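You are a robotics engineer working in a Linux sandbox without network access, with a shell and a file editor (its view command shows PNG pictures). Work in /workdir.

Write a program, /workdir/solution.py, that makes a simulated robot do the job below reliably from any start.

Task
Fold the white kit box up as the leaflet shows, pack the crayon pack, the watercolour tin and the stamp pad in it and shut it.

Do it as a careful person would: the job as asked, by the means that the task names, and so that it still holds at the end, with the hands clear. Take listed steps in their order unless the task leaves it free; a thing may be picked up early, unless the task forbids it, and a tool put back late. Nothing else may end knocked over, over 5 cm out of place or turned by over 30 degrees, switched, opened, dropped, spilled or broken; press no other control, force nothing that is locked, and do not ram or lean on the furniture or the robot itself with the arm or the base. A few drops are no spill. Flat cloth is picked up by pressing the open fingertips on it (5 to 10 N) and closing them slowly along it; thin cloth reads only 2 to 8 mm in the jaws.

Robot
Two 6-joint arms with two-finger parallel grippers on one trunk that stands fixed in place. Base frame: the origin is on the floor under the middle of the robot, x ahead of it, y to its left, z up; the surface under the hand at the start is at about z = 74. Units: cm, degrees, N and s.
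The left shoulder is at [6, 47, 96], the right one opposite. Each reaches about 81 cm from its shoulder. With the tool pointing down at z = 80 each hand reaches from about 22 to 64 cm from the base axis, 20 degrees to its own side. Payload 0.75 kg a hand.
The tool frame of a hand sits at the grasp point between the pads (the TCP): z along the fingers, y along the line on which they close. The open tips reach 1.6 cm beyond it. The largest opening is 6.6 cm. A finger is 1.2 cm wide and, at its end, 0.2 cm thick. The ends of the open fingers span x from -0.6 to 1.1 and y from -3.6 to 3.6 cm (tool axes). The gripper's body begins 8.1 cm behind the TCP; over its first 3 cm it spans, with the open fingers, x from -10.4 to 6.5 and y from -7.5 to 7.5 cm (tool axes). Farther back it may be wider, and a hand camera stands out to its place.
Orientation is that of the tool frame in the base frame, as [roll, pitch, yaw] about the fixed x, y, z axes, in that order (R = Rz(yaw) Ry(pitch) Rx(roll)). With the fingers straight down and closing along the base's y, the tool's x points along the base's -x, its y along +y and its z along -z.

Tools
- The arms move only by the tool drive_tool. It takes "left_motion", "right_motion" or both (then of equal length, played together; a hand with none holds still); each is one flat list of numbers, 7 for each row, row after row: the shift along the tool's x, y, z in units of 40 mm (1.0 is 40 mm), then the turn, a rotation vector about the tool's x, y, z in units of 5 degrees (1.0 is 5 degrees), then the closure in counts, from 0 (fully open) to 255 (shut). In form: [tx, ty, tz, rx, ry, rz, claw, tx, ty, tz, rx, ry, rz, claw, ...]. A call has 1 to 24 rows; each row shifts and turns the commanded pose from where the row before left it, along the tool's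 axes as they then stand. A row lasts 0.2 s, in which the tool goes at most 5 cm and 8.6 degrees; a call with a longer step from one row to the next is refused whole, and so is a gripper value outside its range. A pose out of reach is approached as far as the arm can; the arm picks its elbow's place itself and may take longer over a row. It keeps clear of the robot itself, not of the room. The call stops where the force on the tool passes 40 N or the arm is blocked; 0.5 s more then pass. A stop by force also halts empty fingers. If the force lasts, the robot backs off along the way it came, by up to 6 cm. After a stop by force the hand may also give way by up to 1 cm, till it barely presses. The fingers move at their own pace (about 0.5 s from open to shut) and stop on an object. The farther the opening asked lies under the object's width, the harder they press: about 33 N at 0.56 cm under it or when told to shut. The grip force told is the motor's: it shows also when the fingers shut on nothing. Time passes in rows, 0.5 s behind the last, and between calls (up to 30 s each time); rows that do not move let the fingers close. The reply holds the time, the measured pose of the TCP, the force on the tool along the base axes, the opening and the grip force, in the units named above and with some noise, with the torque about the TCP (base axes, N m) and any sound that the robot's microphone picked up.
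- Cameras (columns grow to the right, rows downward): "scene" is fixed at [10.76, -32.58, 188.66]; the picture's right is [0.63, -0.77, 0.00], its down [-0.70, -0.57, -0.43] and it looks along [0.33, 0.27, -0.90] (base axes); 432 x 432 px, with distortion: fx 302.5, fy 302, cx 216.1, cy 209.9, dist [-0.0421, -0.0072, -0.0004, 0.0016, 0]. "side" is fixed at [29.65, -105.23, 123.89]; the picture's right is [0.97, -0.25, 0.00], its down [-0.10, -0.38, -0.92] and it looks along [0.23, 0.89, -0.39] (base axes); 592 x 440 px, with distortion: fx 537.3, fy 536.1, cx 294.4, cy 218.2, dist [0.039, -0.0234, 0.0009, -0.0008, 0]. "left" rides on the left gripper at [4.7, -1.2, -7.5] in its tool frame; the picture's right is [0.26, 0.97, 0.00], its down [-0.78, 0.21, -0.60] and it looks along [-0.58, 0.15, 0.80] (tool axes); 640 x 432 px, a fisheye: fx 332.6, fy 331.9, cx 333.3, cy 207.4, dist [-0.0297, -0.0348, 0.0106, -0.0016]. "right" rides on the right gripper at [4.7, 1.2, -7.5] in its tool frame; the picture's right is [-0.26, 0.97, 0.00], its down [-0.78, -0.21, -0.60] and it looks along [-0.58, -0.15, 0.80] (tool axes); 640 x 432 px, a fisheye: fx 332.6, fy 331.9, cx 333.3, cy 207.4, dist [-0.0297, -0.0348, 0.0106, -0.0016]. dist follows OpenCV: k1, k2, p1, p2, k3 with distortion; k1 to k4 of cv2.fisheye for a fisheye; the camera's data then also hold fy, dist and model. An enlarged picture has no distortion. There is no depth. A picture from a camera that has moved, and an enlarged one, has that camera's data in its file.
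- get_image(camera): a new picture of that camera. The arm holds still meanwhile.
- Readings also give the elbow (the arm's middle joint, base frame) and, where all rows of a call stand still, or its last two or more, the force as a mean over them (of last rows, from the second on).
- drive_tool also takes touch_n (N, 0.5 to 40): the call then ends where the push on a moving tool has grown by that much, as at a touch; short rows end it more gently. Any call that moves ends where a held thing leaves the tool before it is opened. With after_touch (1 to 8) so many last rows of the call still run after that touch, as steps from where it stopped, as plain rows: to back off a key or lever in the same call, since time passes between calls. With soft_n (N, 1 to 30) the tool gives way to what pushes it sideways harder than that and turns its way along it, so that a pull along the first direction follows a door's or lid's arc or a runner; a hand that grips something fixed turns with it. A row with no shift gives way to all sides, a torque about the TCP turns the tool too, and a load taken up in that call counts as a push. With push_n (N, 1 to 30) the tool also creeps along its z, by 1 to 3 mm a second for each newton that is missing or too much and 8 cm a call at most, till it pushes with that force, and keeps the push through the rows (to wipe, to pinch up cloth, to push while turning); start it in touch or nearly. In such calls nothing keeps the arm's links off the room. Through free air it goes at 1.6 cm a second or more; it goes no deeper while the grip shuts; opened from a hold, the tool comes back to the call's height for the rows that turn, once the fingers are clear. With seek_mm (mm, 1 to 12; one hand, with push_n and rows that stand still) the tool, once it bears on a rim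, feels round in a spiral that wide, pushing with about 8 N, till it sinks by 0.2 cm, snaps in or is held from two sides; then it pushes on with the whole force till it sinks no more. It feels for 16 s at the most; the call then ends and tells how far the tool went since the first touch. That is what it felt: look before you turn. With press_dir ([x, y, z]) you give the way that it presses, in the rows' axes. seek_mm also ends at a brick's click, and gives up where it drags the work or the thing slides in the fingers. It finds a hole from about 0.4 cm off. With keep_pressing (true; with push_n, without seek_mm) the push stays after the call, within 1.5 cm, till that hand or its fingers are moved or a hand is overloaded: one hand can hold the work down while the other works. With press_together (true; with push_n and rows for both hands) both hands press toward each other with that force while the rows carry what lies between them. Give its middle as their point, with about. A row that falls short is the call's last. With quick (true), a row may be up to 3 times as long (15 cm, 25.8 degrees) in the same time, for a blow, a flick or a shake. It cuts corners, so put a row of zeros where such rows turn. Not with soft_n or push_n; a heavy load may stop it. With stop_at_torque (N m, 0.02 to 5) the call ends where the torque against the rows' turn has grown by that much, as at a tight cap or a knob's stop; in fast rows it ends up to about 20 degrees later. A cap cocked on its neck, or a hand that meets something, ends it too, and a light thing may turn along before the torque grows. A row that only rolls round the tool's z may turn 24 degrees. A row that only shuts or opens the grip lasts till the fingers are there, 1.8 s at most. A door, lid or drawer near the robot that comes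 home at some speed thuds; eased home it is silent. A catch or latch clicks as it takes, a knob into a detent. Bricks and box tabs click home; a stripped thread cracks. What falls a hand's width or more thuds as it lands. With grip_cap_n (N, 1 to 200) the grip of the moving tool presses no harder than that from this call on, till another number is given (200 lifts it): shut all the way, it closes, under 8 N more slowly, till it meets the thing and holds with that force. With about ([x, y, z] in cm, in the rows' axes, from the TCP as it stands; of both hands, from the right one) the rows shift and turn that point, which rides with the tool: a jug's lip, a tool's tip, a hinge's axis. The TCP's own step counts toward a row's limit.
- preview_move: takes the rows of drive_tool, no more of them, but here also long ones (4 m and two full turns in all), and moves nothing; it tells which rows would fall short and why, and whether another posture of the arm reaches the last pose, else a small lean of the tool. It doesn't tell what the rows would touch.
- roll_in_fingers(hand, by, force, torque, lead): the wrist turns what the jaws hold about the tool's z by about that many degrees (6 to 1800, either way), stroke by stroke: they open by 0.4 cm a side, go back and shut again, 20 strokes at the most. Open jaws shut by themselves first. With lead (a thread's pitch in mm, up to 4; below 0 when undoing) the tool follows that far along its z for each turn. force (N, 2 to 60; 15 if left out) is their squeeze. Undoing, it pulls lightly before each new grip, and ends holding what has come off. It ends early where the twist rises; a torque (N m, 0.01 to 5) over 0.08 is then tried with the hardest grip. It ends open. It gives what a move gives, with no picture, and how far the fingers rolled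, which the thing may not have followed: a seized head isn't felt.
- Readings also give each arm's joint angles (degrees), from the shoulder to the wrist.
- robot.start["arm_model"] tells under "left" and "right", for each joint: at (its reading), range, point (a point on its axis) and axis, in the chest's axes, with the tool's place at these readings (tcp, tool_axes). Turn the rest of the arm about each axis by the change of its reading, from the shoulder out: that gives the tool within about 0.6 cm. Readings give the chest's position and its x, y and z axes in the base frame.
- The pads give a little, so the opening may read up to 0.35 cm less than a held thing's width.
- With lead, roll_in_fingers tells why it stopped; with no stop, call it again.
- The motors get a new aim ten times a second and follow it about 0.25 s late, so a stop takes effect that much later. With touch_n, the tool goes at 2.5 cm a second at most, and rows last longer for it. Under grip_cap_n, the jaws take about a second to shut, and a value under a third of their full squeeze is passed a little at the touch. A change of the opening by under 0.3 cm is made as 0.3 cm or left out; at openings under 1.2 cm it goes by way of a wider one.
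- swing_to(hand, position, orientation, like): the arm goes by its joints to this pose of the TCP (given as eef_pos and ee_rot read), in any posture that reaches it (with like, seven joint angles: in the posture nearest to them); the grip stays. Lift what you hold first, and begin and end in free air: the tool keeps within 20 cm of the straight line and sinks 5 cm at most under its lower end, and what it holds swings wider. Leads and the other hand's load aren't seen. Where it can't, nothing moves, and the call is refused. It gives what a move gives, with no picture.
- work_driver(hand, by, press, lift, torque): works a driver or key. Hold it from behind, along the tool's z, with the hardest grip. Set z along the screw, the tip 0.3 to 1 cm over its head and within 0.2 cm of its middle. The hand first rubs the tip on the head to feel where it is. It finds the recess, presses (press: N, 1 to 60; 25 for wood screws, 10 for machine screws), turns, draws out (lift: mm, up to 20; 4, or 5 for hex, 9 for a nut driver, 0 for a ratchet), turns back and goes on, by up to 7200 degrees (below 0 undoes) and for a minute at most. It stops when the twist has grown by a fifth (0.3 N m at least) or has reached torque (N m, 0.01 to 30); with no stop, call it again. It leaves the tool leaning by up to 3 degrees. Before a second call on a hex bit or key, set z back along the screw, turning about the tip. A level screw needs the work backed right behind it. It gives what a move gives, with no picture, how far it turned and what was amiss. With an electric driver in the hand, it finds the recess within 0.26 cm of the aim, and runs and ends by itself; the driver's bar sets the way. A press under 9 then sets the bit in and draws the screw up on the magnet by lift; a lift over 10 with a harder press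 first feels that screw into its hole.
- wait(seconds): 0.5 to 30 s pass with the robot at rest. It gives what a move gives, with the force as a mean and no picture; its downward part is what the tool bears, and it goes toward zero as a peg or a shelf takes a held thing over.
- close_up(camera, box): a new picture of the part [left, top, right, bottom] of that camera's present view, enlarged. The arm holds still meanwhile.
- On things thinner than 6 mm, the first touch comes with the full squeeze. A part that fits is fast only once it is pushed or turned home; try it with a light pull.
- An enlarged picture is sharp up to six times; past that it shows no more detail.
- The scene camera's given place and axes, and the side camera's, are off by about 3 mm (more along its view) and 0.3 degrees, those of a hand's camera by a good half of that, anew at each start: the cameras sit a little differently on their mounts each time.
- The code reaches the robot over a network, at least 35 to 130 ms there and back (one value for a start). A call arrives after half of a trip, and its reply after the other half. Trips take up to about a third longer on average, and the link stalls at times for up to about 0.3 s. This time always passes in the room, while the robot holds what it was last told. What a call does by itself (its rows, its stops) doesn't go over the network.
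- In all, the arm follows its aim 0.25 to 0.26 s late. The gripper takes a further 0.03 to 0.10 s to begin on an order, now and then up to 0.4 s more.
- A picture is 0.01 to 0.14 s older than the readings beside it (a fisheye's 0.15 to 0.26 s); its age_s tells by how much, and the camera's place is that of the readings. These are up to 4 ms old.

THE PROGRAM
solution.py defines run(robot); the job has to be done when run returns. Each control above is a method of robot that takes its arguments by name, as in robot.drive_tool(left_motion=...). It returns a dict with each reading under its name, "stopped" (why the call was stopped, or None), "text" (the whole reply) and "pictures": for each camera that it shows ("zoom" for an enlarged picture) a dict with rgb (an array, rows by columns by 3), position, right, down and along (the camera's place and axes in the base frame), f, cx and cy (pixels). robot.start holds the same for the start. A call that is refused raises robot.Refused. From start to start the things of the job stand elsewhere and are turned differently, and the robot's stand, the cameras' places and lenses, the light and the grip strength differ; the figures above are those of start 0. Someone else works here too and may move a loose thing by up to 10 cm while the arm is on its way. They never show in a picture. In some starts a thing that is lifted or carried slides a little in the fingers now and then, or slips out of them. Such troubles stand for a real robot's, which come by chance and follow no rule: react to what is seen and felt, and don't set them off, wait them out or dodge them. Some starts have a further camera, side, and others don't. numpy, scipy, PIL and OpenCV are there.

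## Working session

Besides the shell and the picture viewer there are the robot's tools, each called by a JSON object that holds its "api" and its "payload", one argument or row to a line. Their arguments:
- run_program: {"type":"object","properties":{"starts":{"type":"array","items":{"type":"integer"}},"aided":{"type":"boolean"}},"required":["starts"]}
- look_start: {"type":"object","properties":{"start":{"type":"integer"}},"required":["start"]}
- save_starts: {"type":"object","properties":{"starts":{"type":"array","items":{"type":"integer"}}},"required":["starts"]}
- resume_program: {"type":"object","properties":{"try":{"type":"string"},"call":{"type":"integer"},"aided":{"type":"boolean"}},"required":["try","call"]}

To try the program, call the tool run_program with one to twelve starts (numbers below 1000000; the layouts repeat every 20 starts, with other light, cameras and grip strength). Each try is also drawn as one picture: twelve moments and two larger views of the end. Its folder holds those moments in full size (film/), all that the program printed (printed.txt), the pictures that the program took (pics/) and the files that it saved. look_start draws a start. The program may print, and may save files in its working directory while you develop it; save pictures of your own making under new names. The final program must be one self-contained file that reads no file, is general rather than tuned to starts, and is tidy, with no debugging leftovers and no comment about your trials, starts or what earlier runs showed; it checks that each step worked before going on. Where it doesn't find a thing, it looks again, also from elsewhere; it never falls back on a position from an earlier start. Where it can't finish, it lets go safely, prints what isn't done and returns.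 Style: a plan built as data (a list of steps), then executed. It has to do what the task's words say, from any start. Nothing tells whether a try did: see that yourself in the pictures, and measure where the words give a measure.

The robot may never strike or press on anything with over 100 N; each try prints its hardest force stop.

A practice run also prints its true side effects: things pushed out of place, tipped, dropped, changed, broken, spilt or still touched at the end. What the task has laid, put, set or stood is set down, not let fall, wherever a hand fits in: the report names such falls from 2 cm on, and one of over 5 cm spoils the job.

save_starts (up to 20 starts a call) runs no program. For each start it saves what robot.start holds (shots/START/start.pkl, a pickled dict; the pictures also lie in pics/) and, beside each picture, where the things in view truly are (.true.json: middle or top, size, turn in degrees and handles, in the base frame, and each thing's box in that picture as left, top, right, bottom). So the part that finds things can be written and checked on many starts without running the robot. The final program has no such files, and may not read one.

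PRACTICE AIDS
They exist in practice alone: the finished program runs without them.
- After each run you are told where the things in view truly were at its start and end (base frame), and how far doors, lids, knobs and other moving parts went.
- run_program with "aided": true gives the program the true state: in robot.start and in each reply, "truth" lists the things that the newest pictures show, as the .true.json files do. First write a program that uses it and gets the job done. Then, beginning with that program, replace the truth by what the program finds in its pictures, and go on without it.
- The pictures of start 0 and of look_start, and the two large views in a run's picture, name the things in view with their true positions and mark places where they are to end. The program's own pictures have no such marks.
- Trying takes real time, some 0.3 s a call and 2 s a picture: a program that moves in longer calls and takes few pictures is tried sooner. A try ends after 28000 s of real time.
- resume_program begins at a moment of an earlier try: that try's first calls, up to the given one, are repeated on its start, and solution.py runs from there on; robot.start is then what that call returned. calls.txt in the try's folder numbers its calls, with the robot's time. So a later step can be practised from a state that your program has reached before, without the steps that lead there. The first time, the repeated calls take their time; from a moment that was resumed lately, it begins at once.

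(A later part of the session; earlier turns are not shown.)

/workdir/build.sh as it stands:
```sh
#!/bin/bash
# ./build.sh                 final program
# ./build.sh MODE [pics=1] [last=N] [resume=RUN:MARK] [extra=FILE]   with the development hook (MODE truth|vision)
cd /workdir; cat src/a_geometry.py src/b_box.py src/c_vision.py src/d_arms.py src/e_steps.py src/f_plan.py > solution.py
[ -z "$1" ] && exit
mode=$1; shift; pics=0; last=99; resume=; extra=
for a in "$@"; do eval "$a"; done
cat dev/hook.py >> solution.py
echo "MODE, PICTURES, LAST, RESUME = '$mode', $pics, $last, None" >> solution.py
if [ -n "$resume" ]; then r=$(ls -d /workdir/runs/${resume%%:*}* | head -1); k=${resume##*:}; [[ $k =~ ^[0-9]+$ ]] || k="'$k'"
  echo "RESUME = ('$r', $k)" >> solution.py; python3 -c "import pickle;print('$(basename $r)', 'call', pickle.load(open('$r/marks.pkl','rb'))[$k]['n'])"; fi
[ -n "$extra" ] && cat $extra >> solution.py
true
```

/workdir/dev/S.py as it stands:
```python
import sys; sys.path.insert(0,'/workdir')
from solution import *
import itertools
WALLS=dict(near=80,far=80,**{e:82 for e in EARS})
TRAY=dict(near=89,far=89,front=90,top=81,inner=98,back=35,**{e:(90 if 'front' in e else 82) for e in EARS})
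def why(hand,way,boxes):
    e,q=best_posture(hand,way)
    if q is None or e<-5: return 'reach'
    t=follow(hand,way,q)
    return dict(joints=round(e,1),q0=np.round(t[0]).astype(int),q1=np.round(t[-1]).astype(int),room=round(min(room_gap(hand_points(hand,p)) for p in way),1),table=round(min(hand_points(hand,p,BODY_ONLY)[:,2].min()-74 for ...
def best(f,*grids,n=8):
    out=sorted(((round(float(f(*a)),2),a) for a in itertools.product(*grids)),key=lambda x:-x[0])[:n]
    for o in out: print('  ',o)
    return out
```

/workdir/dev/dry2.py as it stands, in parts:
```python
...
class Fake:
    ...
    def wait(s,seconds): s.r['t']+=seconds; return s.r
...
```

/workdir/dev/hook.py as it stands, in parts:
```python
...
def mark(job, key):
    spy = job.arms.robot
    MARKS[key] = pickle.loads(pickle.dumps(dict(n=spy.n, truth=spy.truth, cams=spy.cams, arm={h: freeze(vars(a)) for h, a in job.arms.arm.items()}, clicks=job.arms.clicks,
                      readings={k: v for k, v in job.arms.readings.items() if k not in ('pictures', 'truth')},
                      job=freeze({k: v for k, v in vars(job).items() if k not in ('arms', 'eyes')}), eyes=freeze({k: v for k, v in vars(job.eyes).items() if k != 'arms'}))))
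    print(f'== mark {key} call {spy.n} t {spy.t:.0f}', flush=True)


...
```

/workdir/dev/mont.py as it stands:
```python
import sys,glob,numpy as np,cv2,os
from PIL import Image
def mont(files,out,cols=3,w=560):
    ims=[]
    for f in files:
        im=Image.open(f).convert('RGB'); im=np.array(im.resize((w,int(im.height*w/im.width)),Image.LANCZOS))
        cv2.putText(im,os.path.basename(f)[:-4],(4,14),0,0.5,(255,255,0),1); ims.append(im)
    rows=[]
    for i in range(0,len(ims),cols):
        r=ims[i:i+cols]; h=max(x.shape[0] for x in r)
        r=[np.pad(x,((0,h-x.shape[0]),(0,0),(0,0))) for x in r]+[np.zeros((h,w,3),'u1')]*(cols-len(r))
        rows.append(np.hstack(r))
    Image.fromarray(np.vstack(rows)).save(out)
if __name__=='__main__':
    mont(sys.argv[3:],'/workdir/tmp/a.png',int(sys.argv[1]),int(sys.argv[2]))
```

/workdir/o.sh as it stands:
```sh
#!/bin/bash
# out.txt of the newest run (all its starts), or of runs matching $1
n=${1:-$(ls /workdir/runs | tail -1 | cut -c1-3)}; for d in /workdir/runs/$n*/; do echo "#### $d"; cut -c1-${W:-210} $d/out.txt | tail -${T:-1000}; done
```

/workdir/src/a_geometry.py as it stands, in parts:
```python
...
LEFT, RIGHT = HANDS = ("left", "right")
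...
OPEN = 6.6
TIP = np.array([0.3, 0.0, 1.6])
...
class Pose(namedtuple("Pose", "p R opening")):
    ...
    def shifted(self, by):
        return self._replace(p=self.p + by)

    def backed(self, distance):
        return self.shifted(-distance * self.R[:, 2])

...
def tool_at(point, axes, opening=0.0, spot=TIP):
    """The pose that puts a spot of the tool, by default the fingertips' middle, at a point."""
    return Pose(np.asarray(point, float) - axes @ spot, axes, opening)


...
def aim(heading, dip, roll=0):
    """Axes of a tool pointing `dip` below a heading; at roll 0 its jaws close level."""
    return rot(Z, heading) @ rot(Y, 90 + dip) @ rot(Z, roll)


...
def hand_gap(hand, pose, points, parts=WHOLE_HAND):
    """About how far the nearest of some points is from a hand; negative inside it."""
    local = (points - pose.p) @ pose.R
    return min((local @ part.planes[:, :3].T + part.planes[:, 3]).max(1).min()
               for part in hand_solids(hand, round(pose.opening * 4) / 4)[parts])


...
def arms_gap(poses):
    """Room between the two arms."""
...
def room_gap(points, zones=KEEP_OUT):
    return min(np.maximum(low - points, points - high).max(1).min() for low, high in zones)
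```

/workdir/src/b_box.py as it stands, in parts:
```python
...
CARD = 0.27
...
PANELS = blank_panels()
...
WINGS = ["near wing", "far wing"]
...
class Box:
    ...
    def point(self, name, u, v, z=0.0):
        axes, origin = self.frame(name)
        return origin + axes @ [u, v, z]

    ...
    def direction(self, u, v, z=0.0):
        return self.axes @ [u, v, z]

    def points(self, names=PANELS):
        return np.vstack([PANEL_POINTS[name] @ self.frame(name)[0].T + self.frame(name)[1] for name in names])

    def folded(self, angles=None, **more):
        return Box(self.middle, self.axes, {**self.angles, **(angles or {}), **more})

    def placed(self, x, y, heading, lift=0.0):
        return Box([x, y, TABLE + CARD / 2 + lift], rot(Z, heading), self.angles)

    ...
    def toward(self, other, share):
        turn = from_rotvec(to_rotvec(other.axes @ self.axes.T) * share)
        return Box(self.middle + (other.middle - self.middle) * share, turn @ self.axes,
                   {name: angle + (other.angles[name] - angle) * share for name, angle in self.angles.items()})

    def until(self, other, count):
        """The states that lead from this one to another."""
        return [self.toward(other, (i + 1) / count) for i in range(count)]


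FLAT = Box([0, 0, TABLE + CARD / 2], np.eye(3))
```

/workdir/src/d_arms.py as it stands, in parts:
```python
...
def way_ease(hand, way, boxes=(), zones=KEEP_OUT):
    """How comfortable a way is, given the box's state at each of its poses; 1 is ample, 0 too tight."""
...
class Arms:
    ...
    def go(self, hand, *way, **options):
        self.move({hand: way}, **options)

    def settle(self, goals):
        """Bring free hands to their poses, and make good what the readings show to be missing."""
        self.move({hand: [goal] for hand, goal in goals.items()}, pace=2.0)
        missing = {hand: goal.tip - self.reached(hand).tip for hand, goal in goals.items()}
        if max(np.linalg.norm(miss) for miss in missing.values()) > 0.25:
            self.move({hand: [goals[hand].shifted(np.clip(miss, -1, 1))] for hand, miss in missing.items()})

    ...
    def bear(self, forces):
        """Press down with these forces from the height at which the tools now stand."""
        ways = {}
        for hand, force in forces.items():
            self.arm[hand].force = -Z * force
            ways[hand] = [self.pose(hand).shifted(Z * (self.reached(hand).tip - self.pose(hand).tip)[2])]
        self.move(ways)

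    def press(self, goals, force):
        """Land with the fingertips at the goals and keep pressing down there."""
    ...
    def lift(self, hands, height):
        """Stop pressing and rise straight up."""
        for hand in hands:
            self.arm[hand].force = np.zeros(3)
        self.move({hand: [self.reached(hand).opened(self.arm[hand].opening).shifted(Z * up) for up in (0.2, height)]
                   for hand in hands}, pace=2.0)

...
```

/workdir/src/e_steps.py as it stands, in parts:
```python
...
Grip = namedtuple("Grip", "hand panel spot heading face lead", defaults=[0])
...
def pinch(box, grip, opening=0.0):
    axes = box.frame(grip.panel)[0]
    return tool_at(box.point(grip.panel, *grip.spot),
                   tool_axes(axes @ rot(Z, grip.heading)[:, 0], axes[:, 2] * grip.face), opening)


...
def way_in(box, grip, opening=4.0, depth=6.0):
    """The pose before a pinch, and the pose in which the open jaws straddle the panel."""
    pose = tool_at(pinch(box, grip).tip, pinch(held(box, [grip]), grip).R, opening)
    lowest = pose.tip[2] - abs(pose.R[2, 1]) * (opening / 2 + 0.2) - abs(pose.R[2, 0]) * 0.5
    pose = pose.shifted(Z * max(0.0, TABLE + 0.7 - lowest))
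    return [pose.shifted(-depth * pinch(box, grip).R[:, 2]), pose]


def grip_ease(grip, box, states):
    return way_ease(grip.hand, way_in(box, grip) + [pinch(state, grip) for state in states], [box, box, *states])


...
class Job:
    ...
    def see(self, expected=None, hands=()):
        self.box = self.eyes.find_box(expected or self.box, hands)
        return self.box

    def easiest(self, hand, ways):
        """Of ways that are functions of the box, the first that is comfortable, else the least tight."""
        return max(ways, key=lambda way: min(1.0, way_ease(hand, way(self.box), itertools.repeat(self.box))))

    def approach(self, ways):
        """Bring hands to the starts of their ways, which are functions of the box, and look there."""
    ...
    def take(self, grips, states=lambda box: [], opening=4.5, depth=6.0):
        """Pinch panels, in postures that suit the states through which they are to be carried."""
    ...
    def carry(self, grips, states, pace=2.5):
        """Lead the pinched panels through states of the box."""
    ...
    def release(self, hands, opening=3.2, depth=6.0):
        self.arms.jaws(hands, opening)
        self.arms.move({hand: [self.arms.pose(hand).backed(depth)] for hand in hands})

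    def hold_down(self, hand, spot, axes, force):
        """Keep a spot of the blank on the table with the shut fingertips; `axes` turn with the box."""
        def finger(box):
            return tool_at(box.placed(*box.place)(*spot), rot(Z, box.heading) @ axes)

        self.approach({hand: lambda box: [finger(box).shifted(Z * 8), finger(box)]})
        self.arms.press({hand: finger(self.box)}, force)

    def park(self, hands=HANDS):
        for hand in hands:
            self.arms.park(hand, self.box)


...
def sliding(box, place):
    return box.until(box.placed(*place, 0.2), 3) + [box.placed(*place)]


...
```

View /workdir/tmp/a.png

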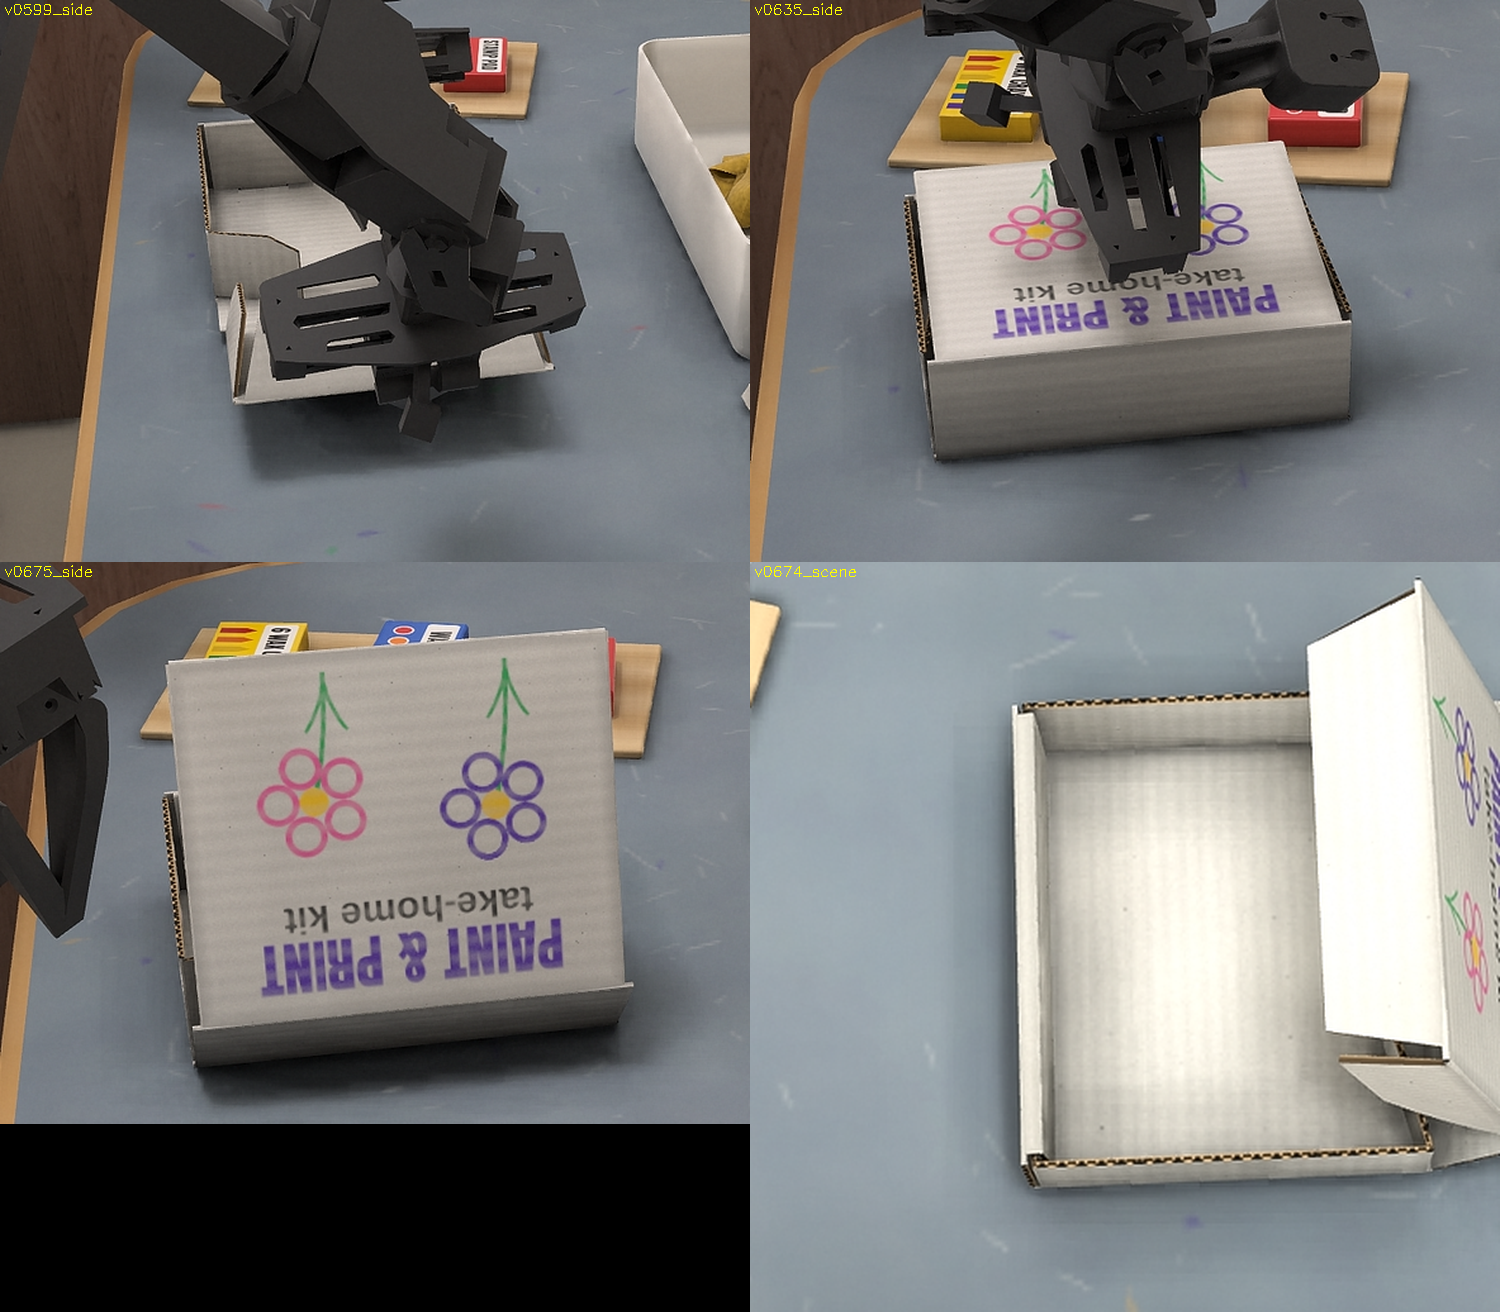

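```bash
cd /workdir; cat tmp/s7.py; cat > tmp/s9.py <<'E'
import sys; sys.path.insert(0,'/workdir/dev')
from S import *
B=FLAT.folded(TRAY,back=10,lid=7,flap=100).folded(dict.fromkeys(WINGS,100))
b=B.placed(42,5,3)
for v in (-1,-3,-5):
  for dip in (52,60,68,76):
    print(v,dip,[ (t,r,round(way_ease(LEFT,[p],[b]),1)) for t in (0,25) for r in (0,90,-90,180) for p in [tool_at(b(0,v,CARD),aim(3-90+t,dip,r))]])
print(why(LEFT,[tool_at(b(0,-1,CARD),aim(3-90,52,0))],[b]))
E
python3 tmp/s9.py
```

```text
import sys; sys.path.insert(0,'/workdir/dev')
from S import *
B=FLAT.folded(TRAY,back=10,lid=7,flap=64).folded(dict.fromkeys(WINGS,95))
def up(wing,h,face,x,y,th,last,show=False):
    s=side_of(wing); b=B.placed(x,y,th); g=Grip(RIGHT,wing,(12*s,-24.5),90+s*(90-h),face)
    st=[b.folded(back=a,lid=l) for a,l in ((10,40),(10,70),(40,45),(70,20),last)]
    if show: print('     ',why(RIGHT,way_in(b,g)+[pinch(s,g) for s in st],[b,b]+st))
    best_l=max(min(way_ease(LEFT,[p],[b]),min((arms_gap({LEFT:p,RIGHT:pinch(s,g)})-1.5)/1.5 for s in st[1:])) for p in [tool_at(b(-3*s,-1,CARD),aim(th-90+t,52,r)) for t in (0,25,-25) for r in (0,90,-90)])
    if show: print('     left',round(best_l,2))
    return min(grip_ease(g,b,st),min(room_gap(s.points()) for s in [b]+st[::2])/1.5,best_l)
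for last in ((85,10),(85,35)):
  print(last)
  for e,a in best(up,WINGS[:1],(55,65),(1,-1),(37,42),(-3,5),(0,15,30),(last,),n=8)[:2]: up(*a,show=True)
-1 52 [(0, 0, np.float64(-0.5)), (0, 90, np.float64(-0.8)), (0, -90, np.float64(-0.8)), (0, 180, np.float64(0.0)), (25, 0, np.float64(-1.0)), (25, 90, np.float64(-1.7)), (25, -90, np.float64(-1.3)), (25, 180, np.float64(-0.2))]
-1 60 [(0, 0, np.float64(-0.1)), (0, 90, np.float64(-0.1)), (0, -90, np.float64(-0.1)), (0, 180, np.float64(1.3)), (25, 0, np.float64(-0.2)), (25, 90, np.float64(-0.8)), (25, -90, np.float64(-0.7)), (25, 180, np.float64(0.6))]
-1 68 [(0, 0, np.float64(0.7)), (0, 90, np.float64(0.7)), (0, -90, np.float64(0.7)), (0, 180, np.float64(1.3)), (25, 0, np.float64(0.7)), (25, 90, np.float64(0.2)), (25, -90, np.float64(0.3)), (25, 180, np.float64(1.3))]
-1 76 [(0, 0, np.float64(1.3)), (0, 90, np.float64(1.3)), (0, -90, np.float64(1.3)), (0, 180, np.float64(1.3)), (25, 0, np.float64(1.3)), (25, 90, np.float64(1.3)), (25, -90, np.float64(1.3)), (25, 180, np.float64(1.1))]
-3 52 [(0, 0, np.float64(-0.7)), (0, 90, np.float64(-1.7)), (0, -90, np.float64(-1.7)), (0, 180, np.float64(0.9)), (25, 0, np.float64(0.1)), (25, 90, np.float64(-1.0)), (25, -90, np.float64(-1.4)), (25, 180, np.float64(-0.4))]
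-3 60 [(0, 0, np.float64(0.4)), (0, 90, np.float64(-0.9)), (0, -90, np.float64(-0.9)), (0, 180, np.float64(1.3)), (25, 0, np.float64(0.9)), (25, 90, np.float64(-0.3)), (25, -90, np.float64(-0.9)), (25, 180, np.float64(0.4))]
-3 68 [(0, 0, np.float64(1.3)), (0, 90, np.float64(0.3)), (0, -90, np.float64(0.3)), (0, 180, np.float64(1.3)), (25, 0, np.float64(1.3)), (25, 90, np.float64(0.7)), (25, -90, np.float64(0.2)), (25, 180, np.float64(1.3))]
-3 76 [(0, 0, np.float64(1.3)), (0, 90, np.float64(1.3)), (0, -90, np.float64(1.3)), (0, 180, np.float64(1.3)), (25, 0, np.float64(1.3)), (25, 90, np.float64(1.3)), (25, -90, np.float64(1.3)), (25, 180, np.float64(0.9))]
-5 52 [(0, 0, np.float64(0.6)), (0, 90, np.float64(-0.5)), (0, -90, np.float64(-0.5)), (0, 180, np.float64(-0.7)), (25, 0, np.float64(0.4)), (25, 90, np.float64(0.1)), (25, -90, np.float64(-0.4)), (25, 180, np.float64(-1.6))]
-5 60 [(0, 0, np.float64(1.3)), (0, 90, np.float64(0.8)), (0, -90, np.float64(0.8)), (0, 180, np.float64(0.5)), (25, 0, np.float64(1.0)), (25, 90, np.float64(0.9)), (25, -90, np.float64(0.5)), (25, 180, np.float64(-0.5))]
-5 68 [(0, 0, np.float64(1.3)), (0, 90, np.float64(1.3)), (0, -90, np.float64(1.3)), (0, 180, np.float64(1.3)), (25, 0, np.float64(1.3)), (25, 90, np.float64(1.3)), (25, -90, np.float64(1.3)), (25, 180, np.float64(0.9))]
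-5 76 [(0, 0, np.float64(1.3)), (0, 90, np.float64(1.3)), (0, -90, np.float64(1.3)), (0, 180, np.float64(1.3)), (25, 0, np.float64(1.3)), (25, 90, np.float64(1.3)), (25, -90, np.float64(1.3)), (25, 180, np.float64(0.8))]
{'joints': np.float64(1.3), 'q0': array([ 40,  45,  91,  61,  31, -97]), 'q1': array([ 40,  45,  91,  61,  31, -97]), 'room': np.float64(5.3), 'table': np.float64(3.6), 'box': np.float64(-0.5)}
```

```bash
cd /workdir; cat > tmp/s9.py <<'E'
import sys; sys.path.insert(0,'/workdir/dev')
from S import *
B=FLAT.folded(TRAY,back=10,lid=7,flap=100).folded(dict.fromkeys(WINGS,100))
def up(h,face,x,y,th,last,show=False):
    b=B.placed(x,y,th); g=Grip(RIGHT,'near wing',(-11.6,-24),h,face)
    st=[b.folded(back=a,lid=l) for a,l in ((10,40),(10,65),(40,45),(70,20),last)]
    if show: print('     ',why(RIGHT,way_in(b,g)+[pinch(s,g) for s in st],[b,b]+st))
    e=grip_ease(g,b,st)
    if e<0: return e-1
    ls=[(round(min(1,way_ease(LEFT,[p]*3,st[2:]),min((arms_gap({LEFT:p,RIGHT:pinch(s,g)})-1.5)/1.5 for s in st[1:])),2),t,d) for t in (0,-15,15) for d in (58,64) for p in [tool_at(b(1,-1,CARD),aim(th-90+t,d,180))]]
    if show: print('     left',sorted(ls)[-3:])
    return min(e,min(room_gap(s.points()) for s in [b]+st[::2])/1.5,max(ls)[0])
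for last in ((88,10),(88,30)):
  print(last)
  for e,a in best(up,(45,55,65),(1,-1),(38,42),(-3,5),(3,20),(last,),n=10)[:2]: up(*a,show=True)
E
time python3 tmp/s9.py
```

```text
(88, 10)
   (0.96, (65, 1, 42, -3, 20, (88, 10)))
   (0.84, (55, 1, 42, -3, 20, (88, 10)))
   (0.81, (65, 1, 38, -3, 20, (88, 10)))
   (0.8, (55, 1, 38, -3, 20, (88, 10)))
   (0.62, (65, 1, 38, -3, 3, (88, 10)))
   (0.62, (65, 1, 42, -3, 3, (88, 10)))
   (0.14, (55, -1, 38, -3, 20, (88, 10)))
   (0.04, (55, -1, 42, -3, 20, (88, 10)))
   (-0.06, (65, -1, 38, -3, 20, (88, 10)))
   (-0.3, (65, -1, 42, -3, 20, (88, 10)))
      {'joints': np.float64(1.3), 'q0': array([ 1, 33, 96, 44, 80, 59]), 'q1': array([ 61,  46,  53, -22, 106, 140]), 'room': np.float64(9.0), 'table': np.float64(5.4), 'box': np.float64(3.6)}
     left [(np.float64(0.41), -15, 58), (np.float64(0.62), 0, 58), (np.float64(0.96), -15, 64)]
      {'joints': np.float64(0.9), 'q0': array([ 6, 29, 96, 36, 76, 66]), 'q1': array([ 63,  54,  41, -29, 117, 137]), 'room': np.float64(9.1), 'table': np.float64(8.2), 'box': np.float64(3.4)}
     left [(np.float64(0.03), 0, 58), (np.float64(0.41), -15, 58), (np.float64(0.84), -15, 64)]
(88, 30)
   (-1.34, (65, 1, 38, -3, 20, (88, 30)))
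   (-1.56, (65, -1, 38, -3, 20, (88, 30)))
   (-10.0, (45, 1, 38, -3, 3, (88, 30)))
   (-10.0, (45, 1, 38, -3, 20, (88, 30)))
   (-10.0, (45, 1, 38, 5, 3, (88, 30)))
   (-10.0, (45, 1, 38, 5, 20, (88, 30)))
   (-10.0, (45, 1, 42, -3, 3, (88, 30)))
   (-10.0, (45, 1, 42, -3, 20, (88, 30)))
   (-10.0, (45, 1, 42, 5, 3, (88, 30)))
   (-10.0, (45, 1, 42, 5, 20, (88, 30)))
      {'joints': np.float64(-0.3), 'q0': array([  1,  28, 107,  45,  76,  55]), 'q1': array([ 70,  67,  25, -35, 129, 139]), 'room': np.float64(7.9), 'table': np.float64(5.4), 'box': np.float64(3.6)}
      {'joints': np.float64(-0.6), 'q0': array([   2,   27,  107,   45,   76, -124]), 'q1': array([ 71,  71,  19, -37, 132, -43]), 'room': np.float64(6.2), 'table': np.float64(8.0), 'box': np.float64(3.6)}
real	0m1.260s
user	0m1.409s
sys	0m0.048s
```

```bash
cd /workdir; cat > tmp/x2.py <<'E'

def flat_flap(job):
    arms = job.arms
    job.hold_down(LEFT, (0, -16.5, CARD), aim(-90, 54), 12)
    way = lambda box: [tool_at(box.placed(*box.place)(0, v, z), aim(box.heading + 90, 55)) for v, z in ((-33, 8), (-32, 3.6), (-29.0, 3.4), (-27.6, 2.9), (-26.5, 1.9), (-25.8, 1.0))]
    job.approach({RIGHT: way}); w = way(job.box)
    arms.go(RIGHT, *w[1:], pace=1.0); arms.bear({RIGHT: 5}); arms.wait(4); job.see()
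    arms.lift([RIGHT], 0.8); arms.go(RIGHT, *w[-2::-1], pace=0.6); arms.lift([LEFT], 9); job.see()

def raise_back(job, hold_at):
    grip = Grip(RIGHT, "near wing", (-11.6, -24), 62, 1)
    def rising(box):
        stops = [box.placed(*box.place).folded(back=back, lid=lid) for back, lid in ((10, 10), (10, 55), (40, 42), (70, 18), (88, 10))]
        return [state for a, b in zip(stops, stops[1:]) for state in a.until(b, 3)]
    job.park([LEFT])
    box = job.take([grip], lambda box: sliding(box, hold_at) + rising(box.placed(*hold_at)), opening=3.5, depth=5.0)
    job.carry([grip], sliding(box, hold_at))
    job.hold_down(LEFT, (1, -1, CARD), aim(-105, 64, 180), 14)
    way = rising(job.see())
    for i in range(0, 12, 3):
        job.carry([grip], way[i:i + 3], pace=1.5); job.see(); job.box = way[i + 2]
    job.arms.wait(3)
    job.carry([grip], job.box.until(job.box.folded(back=48, lid=22), 3))
    job.release([RIGHT], 2.5, 5.0)
    job.arms.lift([LEFT], 10)
    job.see()

def fork(box, dip, v, z, roll, opening=OPEN):
    axes = aim(box.heading + 90, dip, roll)
    return tool_at(box(0, v, z), axes, opening, TIP - Y * np.sign(axes[2, 1]) * opening / 2)

def shut(job):
    arms = job.arms
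    def pushes(roll):
        return lambda box: [fork(box, *stage, roll) for stage in ((24, -24, 3.6), (22, -12, 3.4), (24, -8.3, 3.7), (36, -8.3, 3.7), (48, -8.3, 3.7), (56, -8.3, 3.7), (62, -8.3, 3.7), (68, -8.3, 3.7), (73, -8.3, 3.7))]
    job.hold_down(LEFT, (0, 7.7, 5.9), aim(-90, 45), 12)
    push = job.easiest(RIGHT, [pushes(90), pushes(-90)])
    print('ease', way_ease(RIGHT, push(job.box)))
    job.approach({RIGHT: push})
    way = push(job.box)
    for pose in way[1:5]:
        arms.go(RIGHT, pose, pace=1.2); job.see()
    mark(job, 'forked')
    arms.lift([LEFT], 0.5); arms.go(LEFT, arms.pose(LEFT).backed(4)); arms.go(LEFT, tool_at(job.box(0, 8.5, 3), aim(job.box.heading - 90, 40)))
    for pose in way[5:]:
        arms.go(RIGHT, pose, pace=0.8); job.see()
    print('clicks', arms.clicks)
    arms.go(LEFT, arms.pose(LEFT).backed(3), arms.pose(LEFT).backed(3).shifted(Z * 6))
    arms.press({LEFT: tool_at(job.box(0, 5.3, 5.7), aim(job.box.heading - 90, 45))}, 15)
    arms.wait(2); job.see(); print('clicks', arms.clicks)
    mark(job, 'pressed')
    arms.go(RIGHT, arms.pose(RIGHT).backed(6)); job.see()
    arms.lift([LEFT], 8); job.see()
    arms.wait(10); job.park(); job.see()

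def extra(job):
    flat_flap(job); mark(job, 'flapflat')
    raise_back(job, (41, -3, 20)); mark(job, 'raised')
    shut(job)
E
./build.sh truth pics=1 last=13 resume=073_start4:13 extra=tmp/x2.py; python3 dev/dry2.py 4
```

```text
073_start4 call 573
  CLOSE ['press', 'hold_down'] {'left ease': np.float64(-0.1)}
  CLOSE ['press', 'hold_down'] {'left ease': np.float64(-0.3)}
  CLOSE ['bear', 'press'] {'left ease': np.float64(-0.3)}
  CLOSE ['lift', 'flat_flap'] {'left ease': np.float64(-0.3)}
ease 1.05
clicks 2
clicks 2
END [41.  -3.  74.1] th 20 up [0. 0.] front=90 top=78 inner=101 back=48 lid=22 flap=64 near=89 NFE=90 NBE=69 NW=102 far=89 FFE=90 FBE=81 FW=102 real 1
```

{"api": "resume_program", "payload": {
  "try": "073_start4",
  "call": 573,
  "aided": true
}}

```text
start 4: the program ran to its end; ended at 799 s after 37 calls; force stops 0; side effects: kit box flap is still touched; picture: runs/077_start4/film.png
truly, at the start (base frame, cm): white kit box middle [39.1, -1.5, 74.1], turned -159.0 degrees; crayon pack middle [36.7, 34.2, 75.4], turned -100.0 degrees; white kit box inside top [39.1, -1.6, 74.3], turned -159.0 degrees; watercolour tin middle [45.7, 32.1, 75.4], turned -105.0 degrees; stamp pad middle [54.6, 29.9, 75.5], turned -99.0 degrees; white kit box right front ear middle [24.0, 4.3, 74.1], turned to -0.0 degrees (shut 90.0, open 0.0); white kit box right side middle [27.8, -5.8, 74.1], turned to 0.0 degrees (shut 90.0, open 0.0); white kit box front wall middle [35.2, 8.6, 74.1], turned to -0.0 degrees (shut 90.0, open 0.0); white kit box wall top middle [34.2, 11.4, 74.1], turned to -0.0 degrees (shut 90.0, open 0.0); white kit box inner wall middle [33.1, 14.2, 74.1], turned to -0.0 degrees (shut 90.0, open 0.0); white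 kit box right back ear middle [31.6, -15.8, 74.1], turned to 0.0 degrees (shut 90.0, open 0.0); white kit box back wall middle [42.9, -11.6, 74.1], turned to -0.0 degrees (shut 90.0, open 0.0); white kit box left front ear middle [46.5, 12.9, 74.1], turned to -0.0 degrees (shut 90.0, open 0.0); white kit box left side middle [50.3, 2.8, 74.1], turned to 0.0 degrees (shut 90.0, open 0.0); goods board middle [45.7, 32.1, 74.3], turned -103.0 degrees; white kit box left back ear middle [54.2, -7.2, 74.1], turned to 0.0 degrees (shut 90.0, open 0.0)
truly, at the end (base frame, cm): white kit box middle [44.4, 9.4, 74.2], turned 175.0 degrees; crayon pack middle [36.7, 34.2, 75.4], turned -100.0 degrees; white kit box inside top [44.4, 9.3, 74.3], turned 175.0 degrees; watercolour tin middle [45.7, 32.1, 75.4], turned -105.0 degrees; stamp pad middle [54.6, 29.9, 75.5], turned -99.0 degrees; white kit box lid flap middle [42.1, -17.6, 81.0], turned to 102.1 degrees (shut 90.0, open 0.0); white kit box right lid wing middle [34.2, -10.4, 79.0], turned to 102.2 degrees (shut 90.0, open 0.0); white kit box lid middle [42.7, -11.3, 77.0], turned to 5.2 degrees (shut 90.0, open 0.0); white kit box left lid wing middle [51.2, -11.8, 79.0], turned to 102.2 degrees (shut 90.0, open 0.0); white kit box right back ear middle [37.0, 1.1, 76.9], turned to 69.2 degrees (shut 90.0, open 0.0); white kit box back wall middle [43.5, -1.3, 74.6], turned to 10.0 degrees (shut 90.0, open 0.0); white kit box right front ear middle [38.5, 17.8, 76.9], turned to 89.9 degrees (shut 90.0, open 0.0); white kit box left back ear middle [50.3, 0.6, 76.9], turned to 81.2 degrees (shut 90.0, open 0.0); white kit box wall top middle [45.0, 17.2, 79.6], turned to 78.4 degrees (shut 90.0, open 0.0); goods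 board middle [45.7, 32.1, 74.3], turned -103.0 degrees; white kit box front wall middle [45.1, 17.6, 76.9], turned to 89.6 degrees (shut 90.0, open 0.0)
truly, parts that move: white kit box right front ear turns from 90 (shut) to 0 (open) degrees: -0 at the start, -0 to 89.9 on the way, 89.9 at the end; white kit box right side turns from 90 (shut) to 0 (open) degrees: 0 at the start, 0 to 88.6 on the way, 88.6 at the end; white kit box front wall turns from 90 (shut) to 0 (open) degrees: -0 at the start, -0 to 89.6 on the way, 89.6 at the end; white kit box wall top turns from 90 (shut) to 0 (open) degrees: -0 at the start, -0 to 78.4 on the way, 78.4 at the end; white kit box inner wall turns from 90 (shut) to 0 (open) degrees: -0 at the start, -0 to 100.7 on the way, 100.7 at the end; white kit box right back ear turns from 90 (shut) to 0 (open) degrees: 0 at the start, 0 to 69.2 on the way, 69.2 at the end; white kit box back wall turns from 90 (shut) to 0 (open) degrees: -0 at the start, -0 to 10 on the way, 10 at the end; white kit box left front ear turns from 90 (shut) to 0 (open) degrees: -0 at the start, -0 to 89.8 on the way, 89.8 at the end
```

```bash
cd /workdir; ./o.sh; tail -25 runs/077_start4/calls.txt | cut -c1-200; python3 dev/mont.py 3 600 $(ls runs/077_start4/v*side.png | tail -5) runs/077_start4/film/$(ls runs/077_start4/film | tail -1)
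```

```text
#### /workdir/runs/077_start4/
[577] 749s approach: [41.8  5.  74.1] th 3 up [-0. -0.] front=90 top=78 inner=101 back=10 lid=7 flap=64 near=89 NFE=90 NBE=69 NW=102 far=89 FFE=90 FBE=81 FW=102
[586] 759s approach: [41.8  4.9 75.4] th 3 up [0. 9.] lid=0 | L [ -0.2 -16.5   1.8] e[-0.2 -0.2  0. ] F[ 10 -11  19] w0.0
[594] 770s flat_flap: [41.8  4.9 75.4] th 3 up [0. 9.] flap=172 | L [ -0.2 -16.5   1.8] e[-0.2 -0.2  0. ] F[ 6 -8 18] w0.0 | R [  0.6 -25.8   4.1] e[ 0.5 -0.3  0. ] F[10  1 10] w0.0
[599] 779s flat_flap: [41.8  5.1 74.1] th 3 up [-0.  0.] lid=7 flap=102
== mark flapflat call 599 t 779
[606] 794s approach: [41.9  5.1 74.2] th 3 up [-0.  0.]  | R [ -7.6 -26.2  10.3] e[0.1 0.1 0.3] F[ 6  1 -4] w3.51
Traceback (most recent call last):
  File "solution.py", line 1374, in extra
    raise_back(job, (41, -3, 20)); mark(job, 'raised')
    ~~~~~~~~~~^^^^^^^^^^^^^^^^^^^
  File "solution.py", line 1332, in raise_back
    box = job.take([grip], lambda box: sliding(box, hold_at) + rising(box.placed(*hold_at)), opening=3.5, depth=5.0)
  File "solution.py", line 677, in take
    self.check_hold(grips)
    ~~~~~~~~~~~~~~~^^^^^^^
  File "solution.py", line 683, in check_hold
    raise Setback(f"the {grip.hand} hand does not hold the {grip.panel}")
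<run_path>.Setback: the right hand does not hold the near wing
    {} 
586 760.1 s get_image
587 761.2 s drive_tool
588 765.0 s drive_tool
589 765.9 s drive_tool
590 770.5 s wait
591 770.7 s close_up
592 770.9 s close_up
593 771.0 s get_image
594 771.2 s get_image
595 772.3 s drive_tool
596 777.3 s drive_tool
597 779.2 s drive_tool
598 779.5 s close_up
599 779.6 s close_up
600 785.1 s drive_tool
601 786.0 s swing_to
602 791.5 s drive_tool
603 794.1 s drive_tool
604 794.3 s close_up
605 794.5 s close_up
606 794.6 s get_image
607 795.5 s drive_tool
608 796.8 s drive_tool
609 797.9 s drive_tool
610 798.9 s drive_tool
```

View /workdir/tmp/a.png

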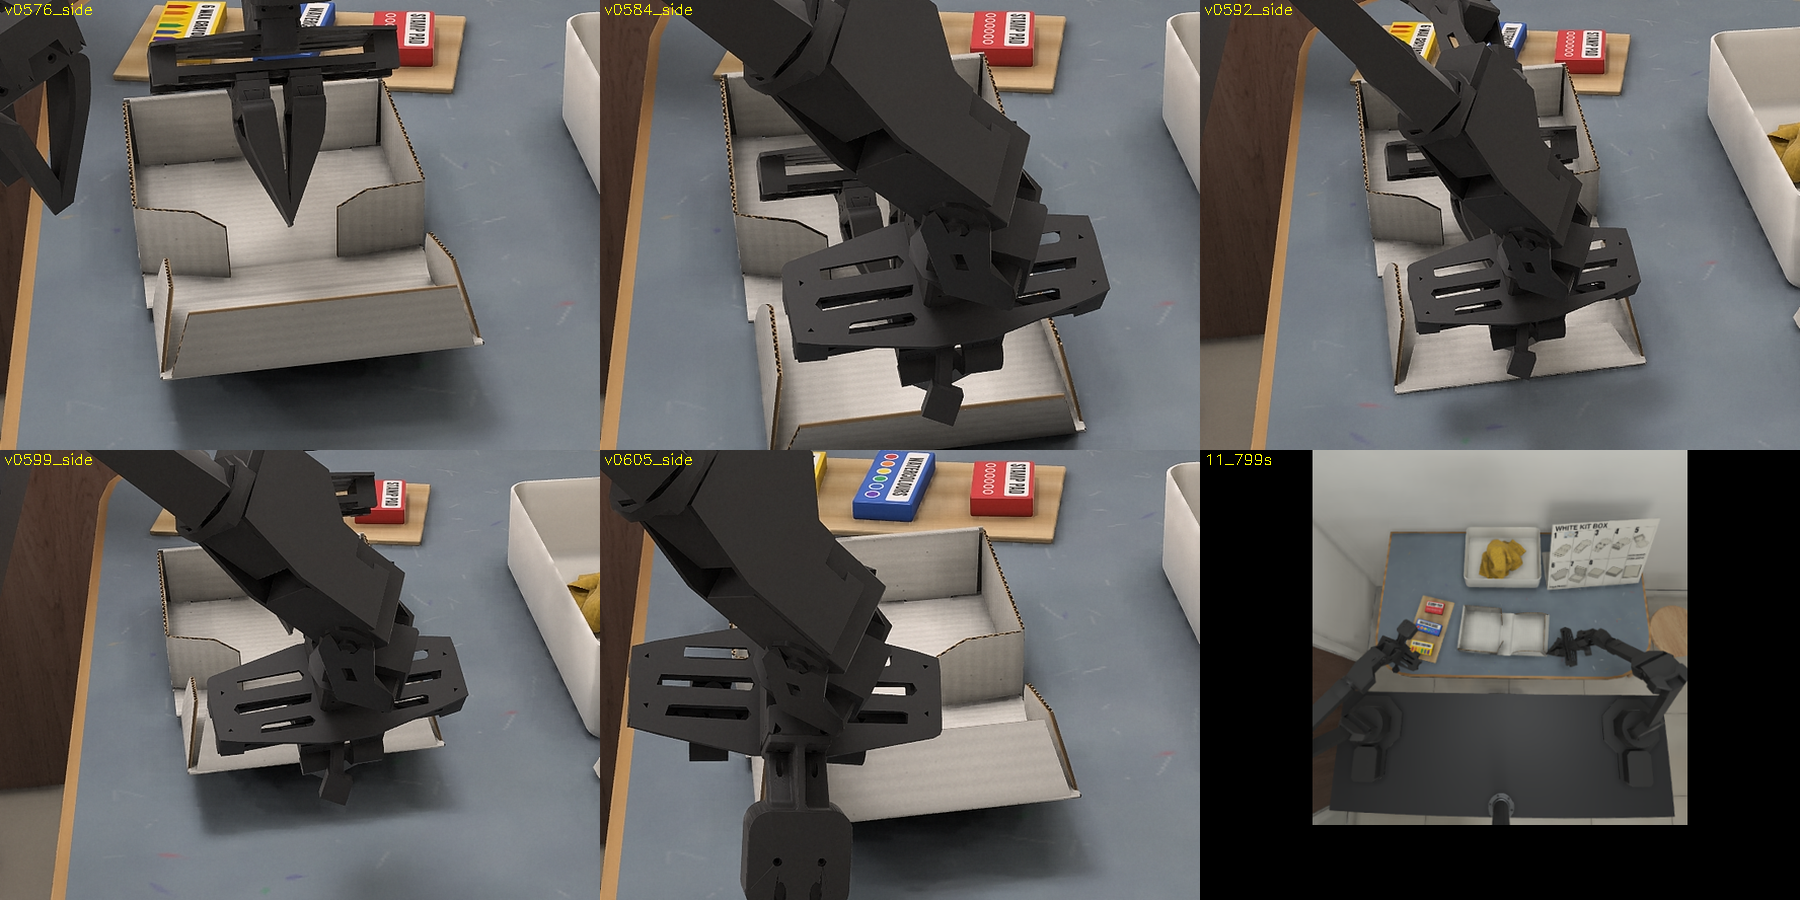

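```bash
cd /workdir
cat >> dev/S.py <<'E'
def fingers(hand,way,box,skip=()):
    """gap from fingers to each other panel"""
    out={n:round(float(min(hand_gap(hand,p,box.points([n]),slice(0,2)) for a,b in zip(way,way[1:]) for p in (a,a.toward(b,.5),b))),1) for n in PANELS if n not in skip}
    return {k:v for k,v in out.items() if v<1}
E
cat > tmp/s9.py <<'E'
import sys; sys.path.insert(0,'/workdir/dev')
from S import *
B=FLAT.folded(TRAY,back=10,lid=7,flap=64).folded(dict.fromkeys(WINGS,100))
b=B.placed(42,5,3)
for spot,h in (((-5.3,-31.3),25),((-5.3,-31.3),40),((-4.5,-31.3),50),((-3,-31.2),65),((-2,-31.2),90)):
  for o in (2.5,3.5):
    g=Grip(RIGHT,'flap',spot,h,1); print(spot,h,o,fingers(RIGHT,way_in(b,g,o,5),b,['flap']))
def up(h,face,x,y,th,last,show=False):
    b=B.placed(x,y,th); g=Grip(RIGHT,'flap',(-5,-31.3),h,face)
    st=[b.folded(back=a,lid=l) for a,l in ((10,40),(10,65),(40,45),(70,20),last)]
    if show: print('     ',why(RIGHT,way_in(b,g,3)+[pinch(s,g) for s in st],[b,b]+st))
    e=grip_ease(g,b,st)
    if e<0: return e-1
    ls=[(round(min(1,way_ease(LEFT,[p]*3,st[2:]),min((arms_gap({LEFT:p,RIGHT:pinch(s,g)})-1.5)/1.5 for s in st[1:])),2),t,d) for t in (0,-15,15) for d in (58,64) for p in [tool_at(b(1,-1,CARD),aim(th-90+t,d,180))]]
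    if show: print('     left',sorted(ls)[-3:])
    return min(e,min(room_gap(s.points()) for s in [b]+st[::2])/1.5,max(ls)[0])
for last in ((88,10),(88,25)):
  print(last)
  for e,a in best(up,(25,40,50),(1,),(38,42),(-3,4),(3,15,30),(last,),n=14)[:2]: up(*a,show=True)
E
time python3 tmp/s9.py
```

```text
(-5.3, -31.3) 25 2.5 {'near wing': 0.6}
(-5.3, -31.3) 25 3.5 {'near wing': 0.3}
(-5.3, -31.3) 40 2.5 {}
(-5.3, -31.3) 40 3.5 {'near wing': 0.7}
(-4.5, -31.3) 50 2.5 {}
(-4.5, -31.3) 50 3.5 {'near wing': 0.9}
(-3, -31.2) 65 2.5 {}
(-3, -31.2) 65 3.5 {}
(-2, -31.2) 90 2.5 {}
(-2, -31.2) 90 3.5 {}
(88, 10)
   (1.0, (25, 1, 38, 4, 15, (88, 10)))
   (1.0, (25, 1, 42, -3, 15, (88, 10)))
   (1.0, (25, 1, 42, 4, 15, (88, 10)))
   (0.98, (25, 1, 42, -3, 3, (88, 10)))
   (0.96, (25, 1, 38, -3, 30, (88, 10)))
   (0.96, (25, 1, 38, 4, 30, (88, 10)))
   (0.96, (40, 1, 38, -3, 30, (88, 10)))
   (0.93, (25, 1, 38, -3, 15, (88, 10)))
   (0.79, (40, 1, 38, -3, 15, (88, 10)))
   (0.73, (40, 1, 42, -3, 15, (88, 10)))
   (0.65, (25, 1, 42, 4, 3, (88, 10)))
   (0.58, (40, 1, 38, 4, 30, (88, 10)))
   (0.58, (40, 1, 42, 4, 15, (88, 10)))
   (0.41, (50, 1, 38, -3, 30, (88, 10)))
      {'joints': np.float64(1.0), 'q0': array([ 52,  15, 157,  35, -58,   5]), 'q1': array([  82,   42,   79,   97,  -87, -132]), 'room': np.float64(4.4), 'table': np.float64(6.3), 'box': np.float64(5.7)}
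     left [(np.float64(0.86), 0, 58), (np.float64(0.96), -15, 64), (1, 0, 64)]
      {'joints': np.float64(1.0), 'q0': array([ 25,  14, 159,   6, -59,   9]), 'q1': array([  75,   33,   98,   92,  -81, -123]), 'room': np.float64(5.6), 'table': np.float64(6.3), 'box': np.float64(5.7)}
     left [(np.float64(0.96), -15, 64), (np.float64(0.98), 0, 58), (1, 0, 64)]
(88, 25)
   (0.98, (25, 1, 38, 4, 15, (88, 25)))
   (0.98, (25, 1, 42, -3, 15, (88, 25)))
   (0.96, (25, 1, 38, -3, 30, (88, 25)))
   (0.96, (25, 1, 38, 4, 30, (88, 25)))
   (0.96, (25, 1, 42, 4, 15, (88, 25)))
   (0.96, (40, 1, 38, -3, 30, (88, 25)))
   (0.93, (25, 1, 38, -3, 15, (88, 25)))
   (0.58, (40, 1, 38, 4, 30, (88, 25)))
   (0.41, (25, 1, 42, -3, 3, (88, 25)))
   (0.41, (50, 1, 38, -3, 30, (88, 25)))
   (0.28, (40, 1, 42, -3, 15, (88, 25)))
   (0.19, (50, 1, 38, 4, 30, (88, 25)))
   (0.17, (25, 1, 42, -3, 30, (88, 25)))
   (0.17, (25, 1, 42, 4, 30, (88, 25)))
      {'joints': np.float64(1.0), 'q0': array([ 52,  15, 157,  35, -58,   5]), 'q1': array([  84,   55,   64,   93,  -93, -149]), 'room': np.float64(3.1), 'table': np.float64(6.3), 'box': np.float64(5.7)}
     left [(np.float64(0.86), 0, 58), (np.float64(0.96), -15, 64), (1, 0, 64)]
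      {'joints': np.float64(1.0), 'q0': array([ 25,  14, 159,   6, -59,   9]), 'q1': array([  78,   44,   87,   90,  -88, -137]), 'room': np.float64(5.6), 'table': np.float64(6.3), 'box': np.float64(5.7)}
     left [(np.float64(0.9), 0, 64), (np.float64(0.96), -15, 64), (np.float64(0.98), 0, 58)]
real	0m2.845s
user	0m2.864s
sys	0m0.060s
```

```bash
cd /workdir; cat > tmp/x2.py <<'E'

def raise_back(job, hold_at):
    grip = Grip(RIGHT, "flap", (-5.3, -31.3), 29, 1)
    def rising(box):
        stops = [box.placed(*box.place).folded(back=back, lid=lid) for back, lid in ((10, 10), (10, 55), (40, 42), (70, 22), (88, 25))]
        return [state for a, b in zip(stops, stops[1:]) for state in a.until(b, 3)]
    box = job.take([grip], lambda box: sliding(box, hold_at) + rising(box.placed(*hold_at)), opening=3.0, depth=5.0)
    job.carry([grip], sliding(box, hold_at))
    job.hold_down(LEFT, (1, -1, CARD), aim(-95, 64, 180), 14)
    way = rising(job.see())
    for i in range(0, 12, 3):
        job.carry([grip], way[i:i + 3], pace=1.5); job.see(); job.box = way[i + 2]
    job.arms.wait(3)
    job.carry([grip], job.box.until(job.box.folded(back=48, lid=20), 3))
    job.release([RIGHT], 2.5, 5.0)
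    job.arms.lift([LEFT], 10)
    job.see()

def fork(box, dip, v, z, roll, opening=OPEN):
    axes = aim(box.heading + 90, dip, roll)
    return tool_at(box(0, v, z), axes, opening, TIP - Y * np.sign(axes[2, 1]) * opening / 2)

def shut(job):
    arms = job.arms
    def pushes(roll):
        return lambda box: [fork(box, *stage, roll) for stage in ((24, -24, 3.6), (22, -12, 3.4), (24, -8.4, 3.7), (36, -8.4, 3.7), (48, -8.4, 3.7))]
    job.hold_down(LEFT, (0, 7.7, 5.9), aim(-90, 45), 12)
    push = job.easiest(RIGHT, [pushes(90), pushes(-90)])
    print('ease', way_ease(RIGHT, push(job.box)))
    job.approach({RIGHT: push})
    way = push(job.box)
    for pose in way[1:]:
        arms.go(RIGHT, pose, pace=1.2); job.see()
    mark(job, 'forked')
    arms.lift([LEFT], 1.0); arms.go(LEFT, arms.pose(LEFT).shifted(job.box.direction(0, 3)))
    box = job.see()
    axes, corner = aim(box.heading - 90, 45), np.array([-0.2, 0, 1.6])
    def tuck(state): return tool_at(state.point('flap', 0, -31.1, -CARD / 2), axes, 0, corner)
    arms.go(LEFT, tuck(box).backed(3)); arms.settle({LEFT: tuck(box).backed(0.5)})
    for state in (box, box.folded(back=90, lid=65, flap=80), box.folded(back=90, lid=68, flap=104), box.folded(back=90, lid=73, flap=104), box.folded(back=90, lid=77, flap=101)):
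        arms.go(LEFT, tuck(state), pace=0.7); job.see()
    mark(job, 'tucked')
    arms.go(LEFT, arms.pose(LEFT).shifted(job.box.direction(0, 2.5, 0.5)), pace=0.7); job.see()
    arms.go(LEFT, arms.pose(LEFT).shifted(Z * 5))
    arms.go(LEFT, tool_at(job.box(0, 5.3, 11), axes))
    arms.press({LEFT: tool_at(job.box(0, 5.3, 5.9), axes)}, 12)
    arms.wait(2); job.see(); print('clicks', arms.clicks)
    mark(job, 'pressed')
    arms.go(RIGHT, arms.pose(RIGHT).backed(6)); job.see()
    arms.lift([LEFT], 8); job.see()
    arms.wait(10); job.park(); job.see()

def extra(job):
    raise_back(job, (42, 0, 15)); mark(job, 'raised')
    shut(job)
E
./build.sh truth pics=1 last=13 resume=073_start4:13 extra=tmp/x2.py; python3 dev/dry2.py 4
```

```text
073_start4 call 573
ease 0.7383226672441813
  CLOSE ['shut', 'extra'] {'arms': np.float64(-2.3)}
Traceback (most recent call last):
  File "/workdir/solution.py", line 1371, in extra
    shut(job)
    ~~~~^^^^^
  File "/workdir/solution.py", line 1355, in shut
    arms.go(LEFT, tuck(box).backed(3)); arms.settle({LEFT: tuck(box).backed(0.5)})
                                        ~~~~~~~~~~~^^^^^^^^^^^^^^^^^^^^^^^^^^^^^^^
  File "/workdir/solution.py", line 511, in settle
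    self.move({hand: [goal] for hand, goal in goals.items()}, pace=2.0)
    ~~~~~~~~~^^^^^^^^^^^^^^^^^^^^^^^^^^^^^^^^^^^^^^^^^^^^^^^^^^^^^^^^^^
  File "/workdir/solution.py", line 498, in move
    raise Setback(f"a way is beyond the {hand} arm's joints")
sol.Setback: a way is beyond the left arm's joints
    {'hand': 'left', 'q': None, 'joints': {'left': array([ 51.96,  54.41,  30.28,  19.91,  54.37, -28.65])}} 
```

```bash
cd /workdir; python3 - <<'E'
s=open('tmp/x2.py').read()
s=s.replace("    box = job.see()\n    axes, corner","    box = job.see(job.box.folded(back=90, lid=50))\n    axes, corner")
open('tmp/x2.py','w').write(s)
E
./build.sh truth pics=1 last=13 resume=073_start4:13 extra=tmp/x2.py; python3 dev/dry2.py 4
```

```text
073_start4 call 573
ease 0.7383226672441813
clicks 2
END [42.   0.  74.1] th 15 up [0. 0.] front=90 top=78 inner=101 back=90 lid=50 flap=64 near=89 NFE=90 NBE=69 NW=102 far=89 FFE=90 FBE=81 FW=102 real 1
```

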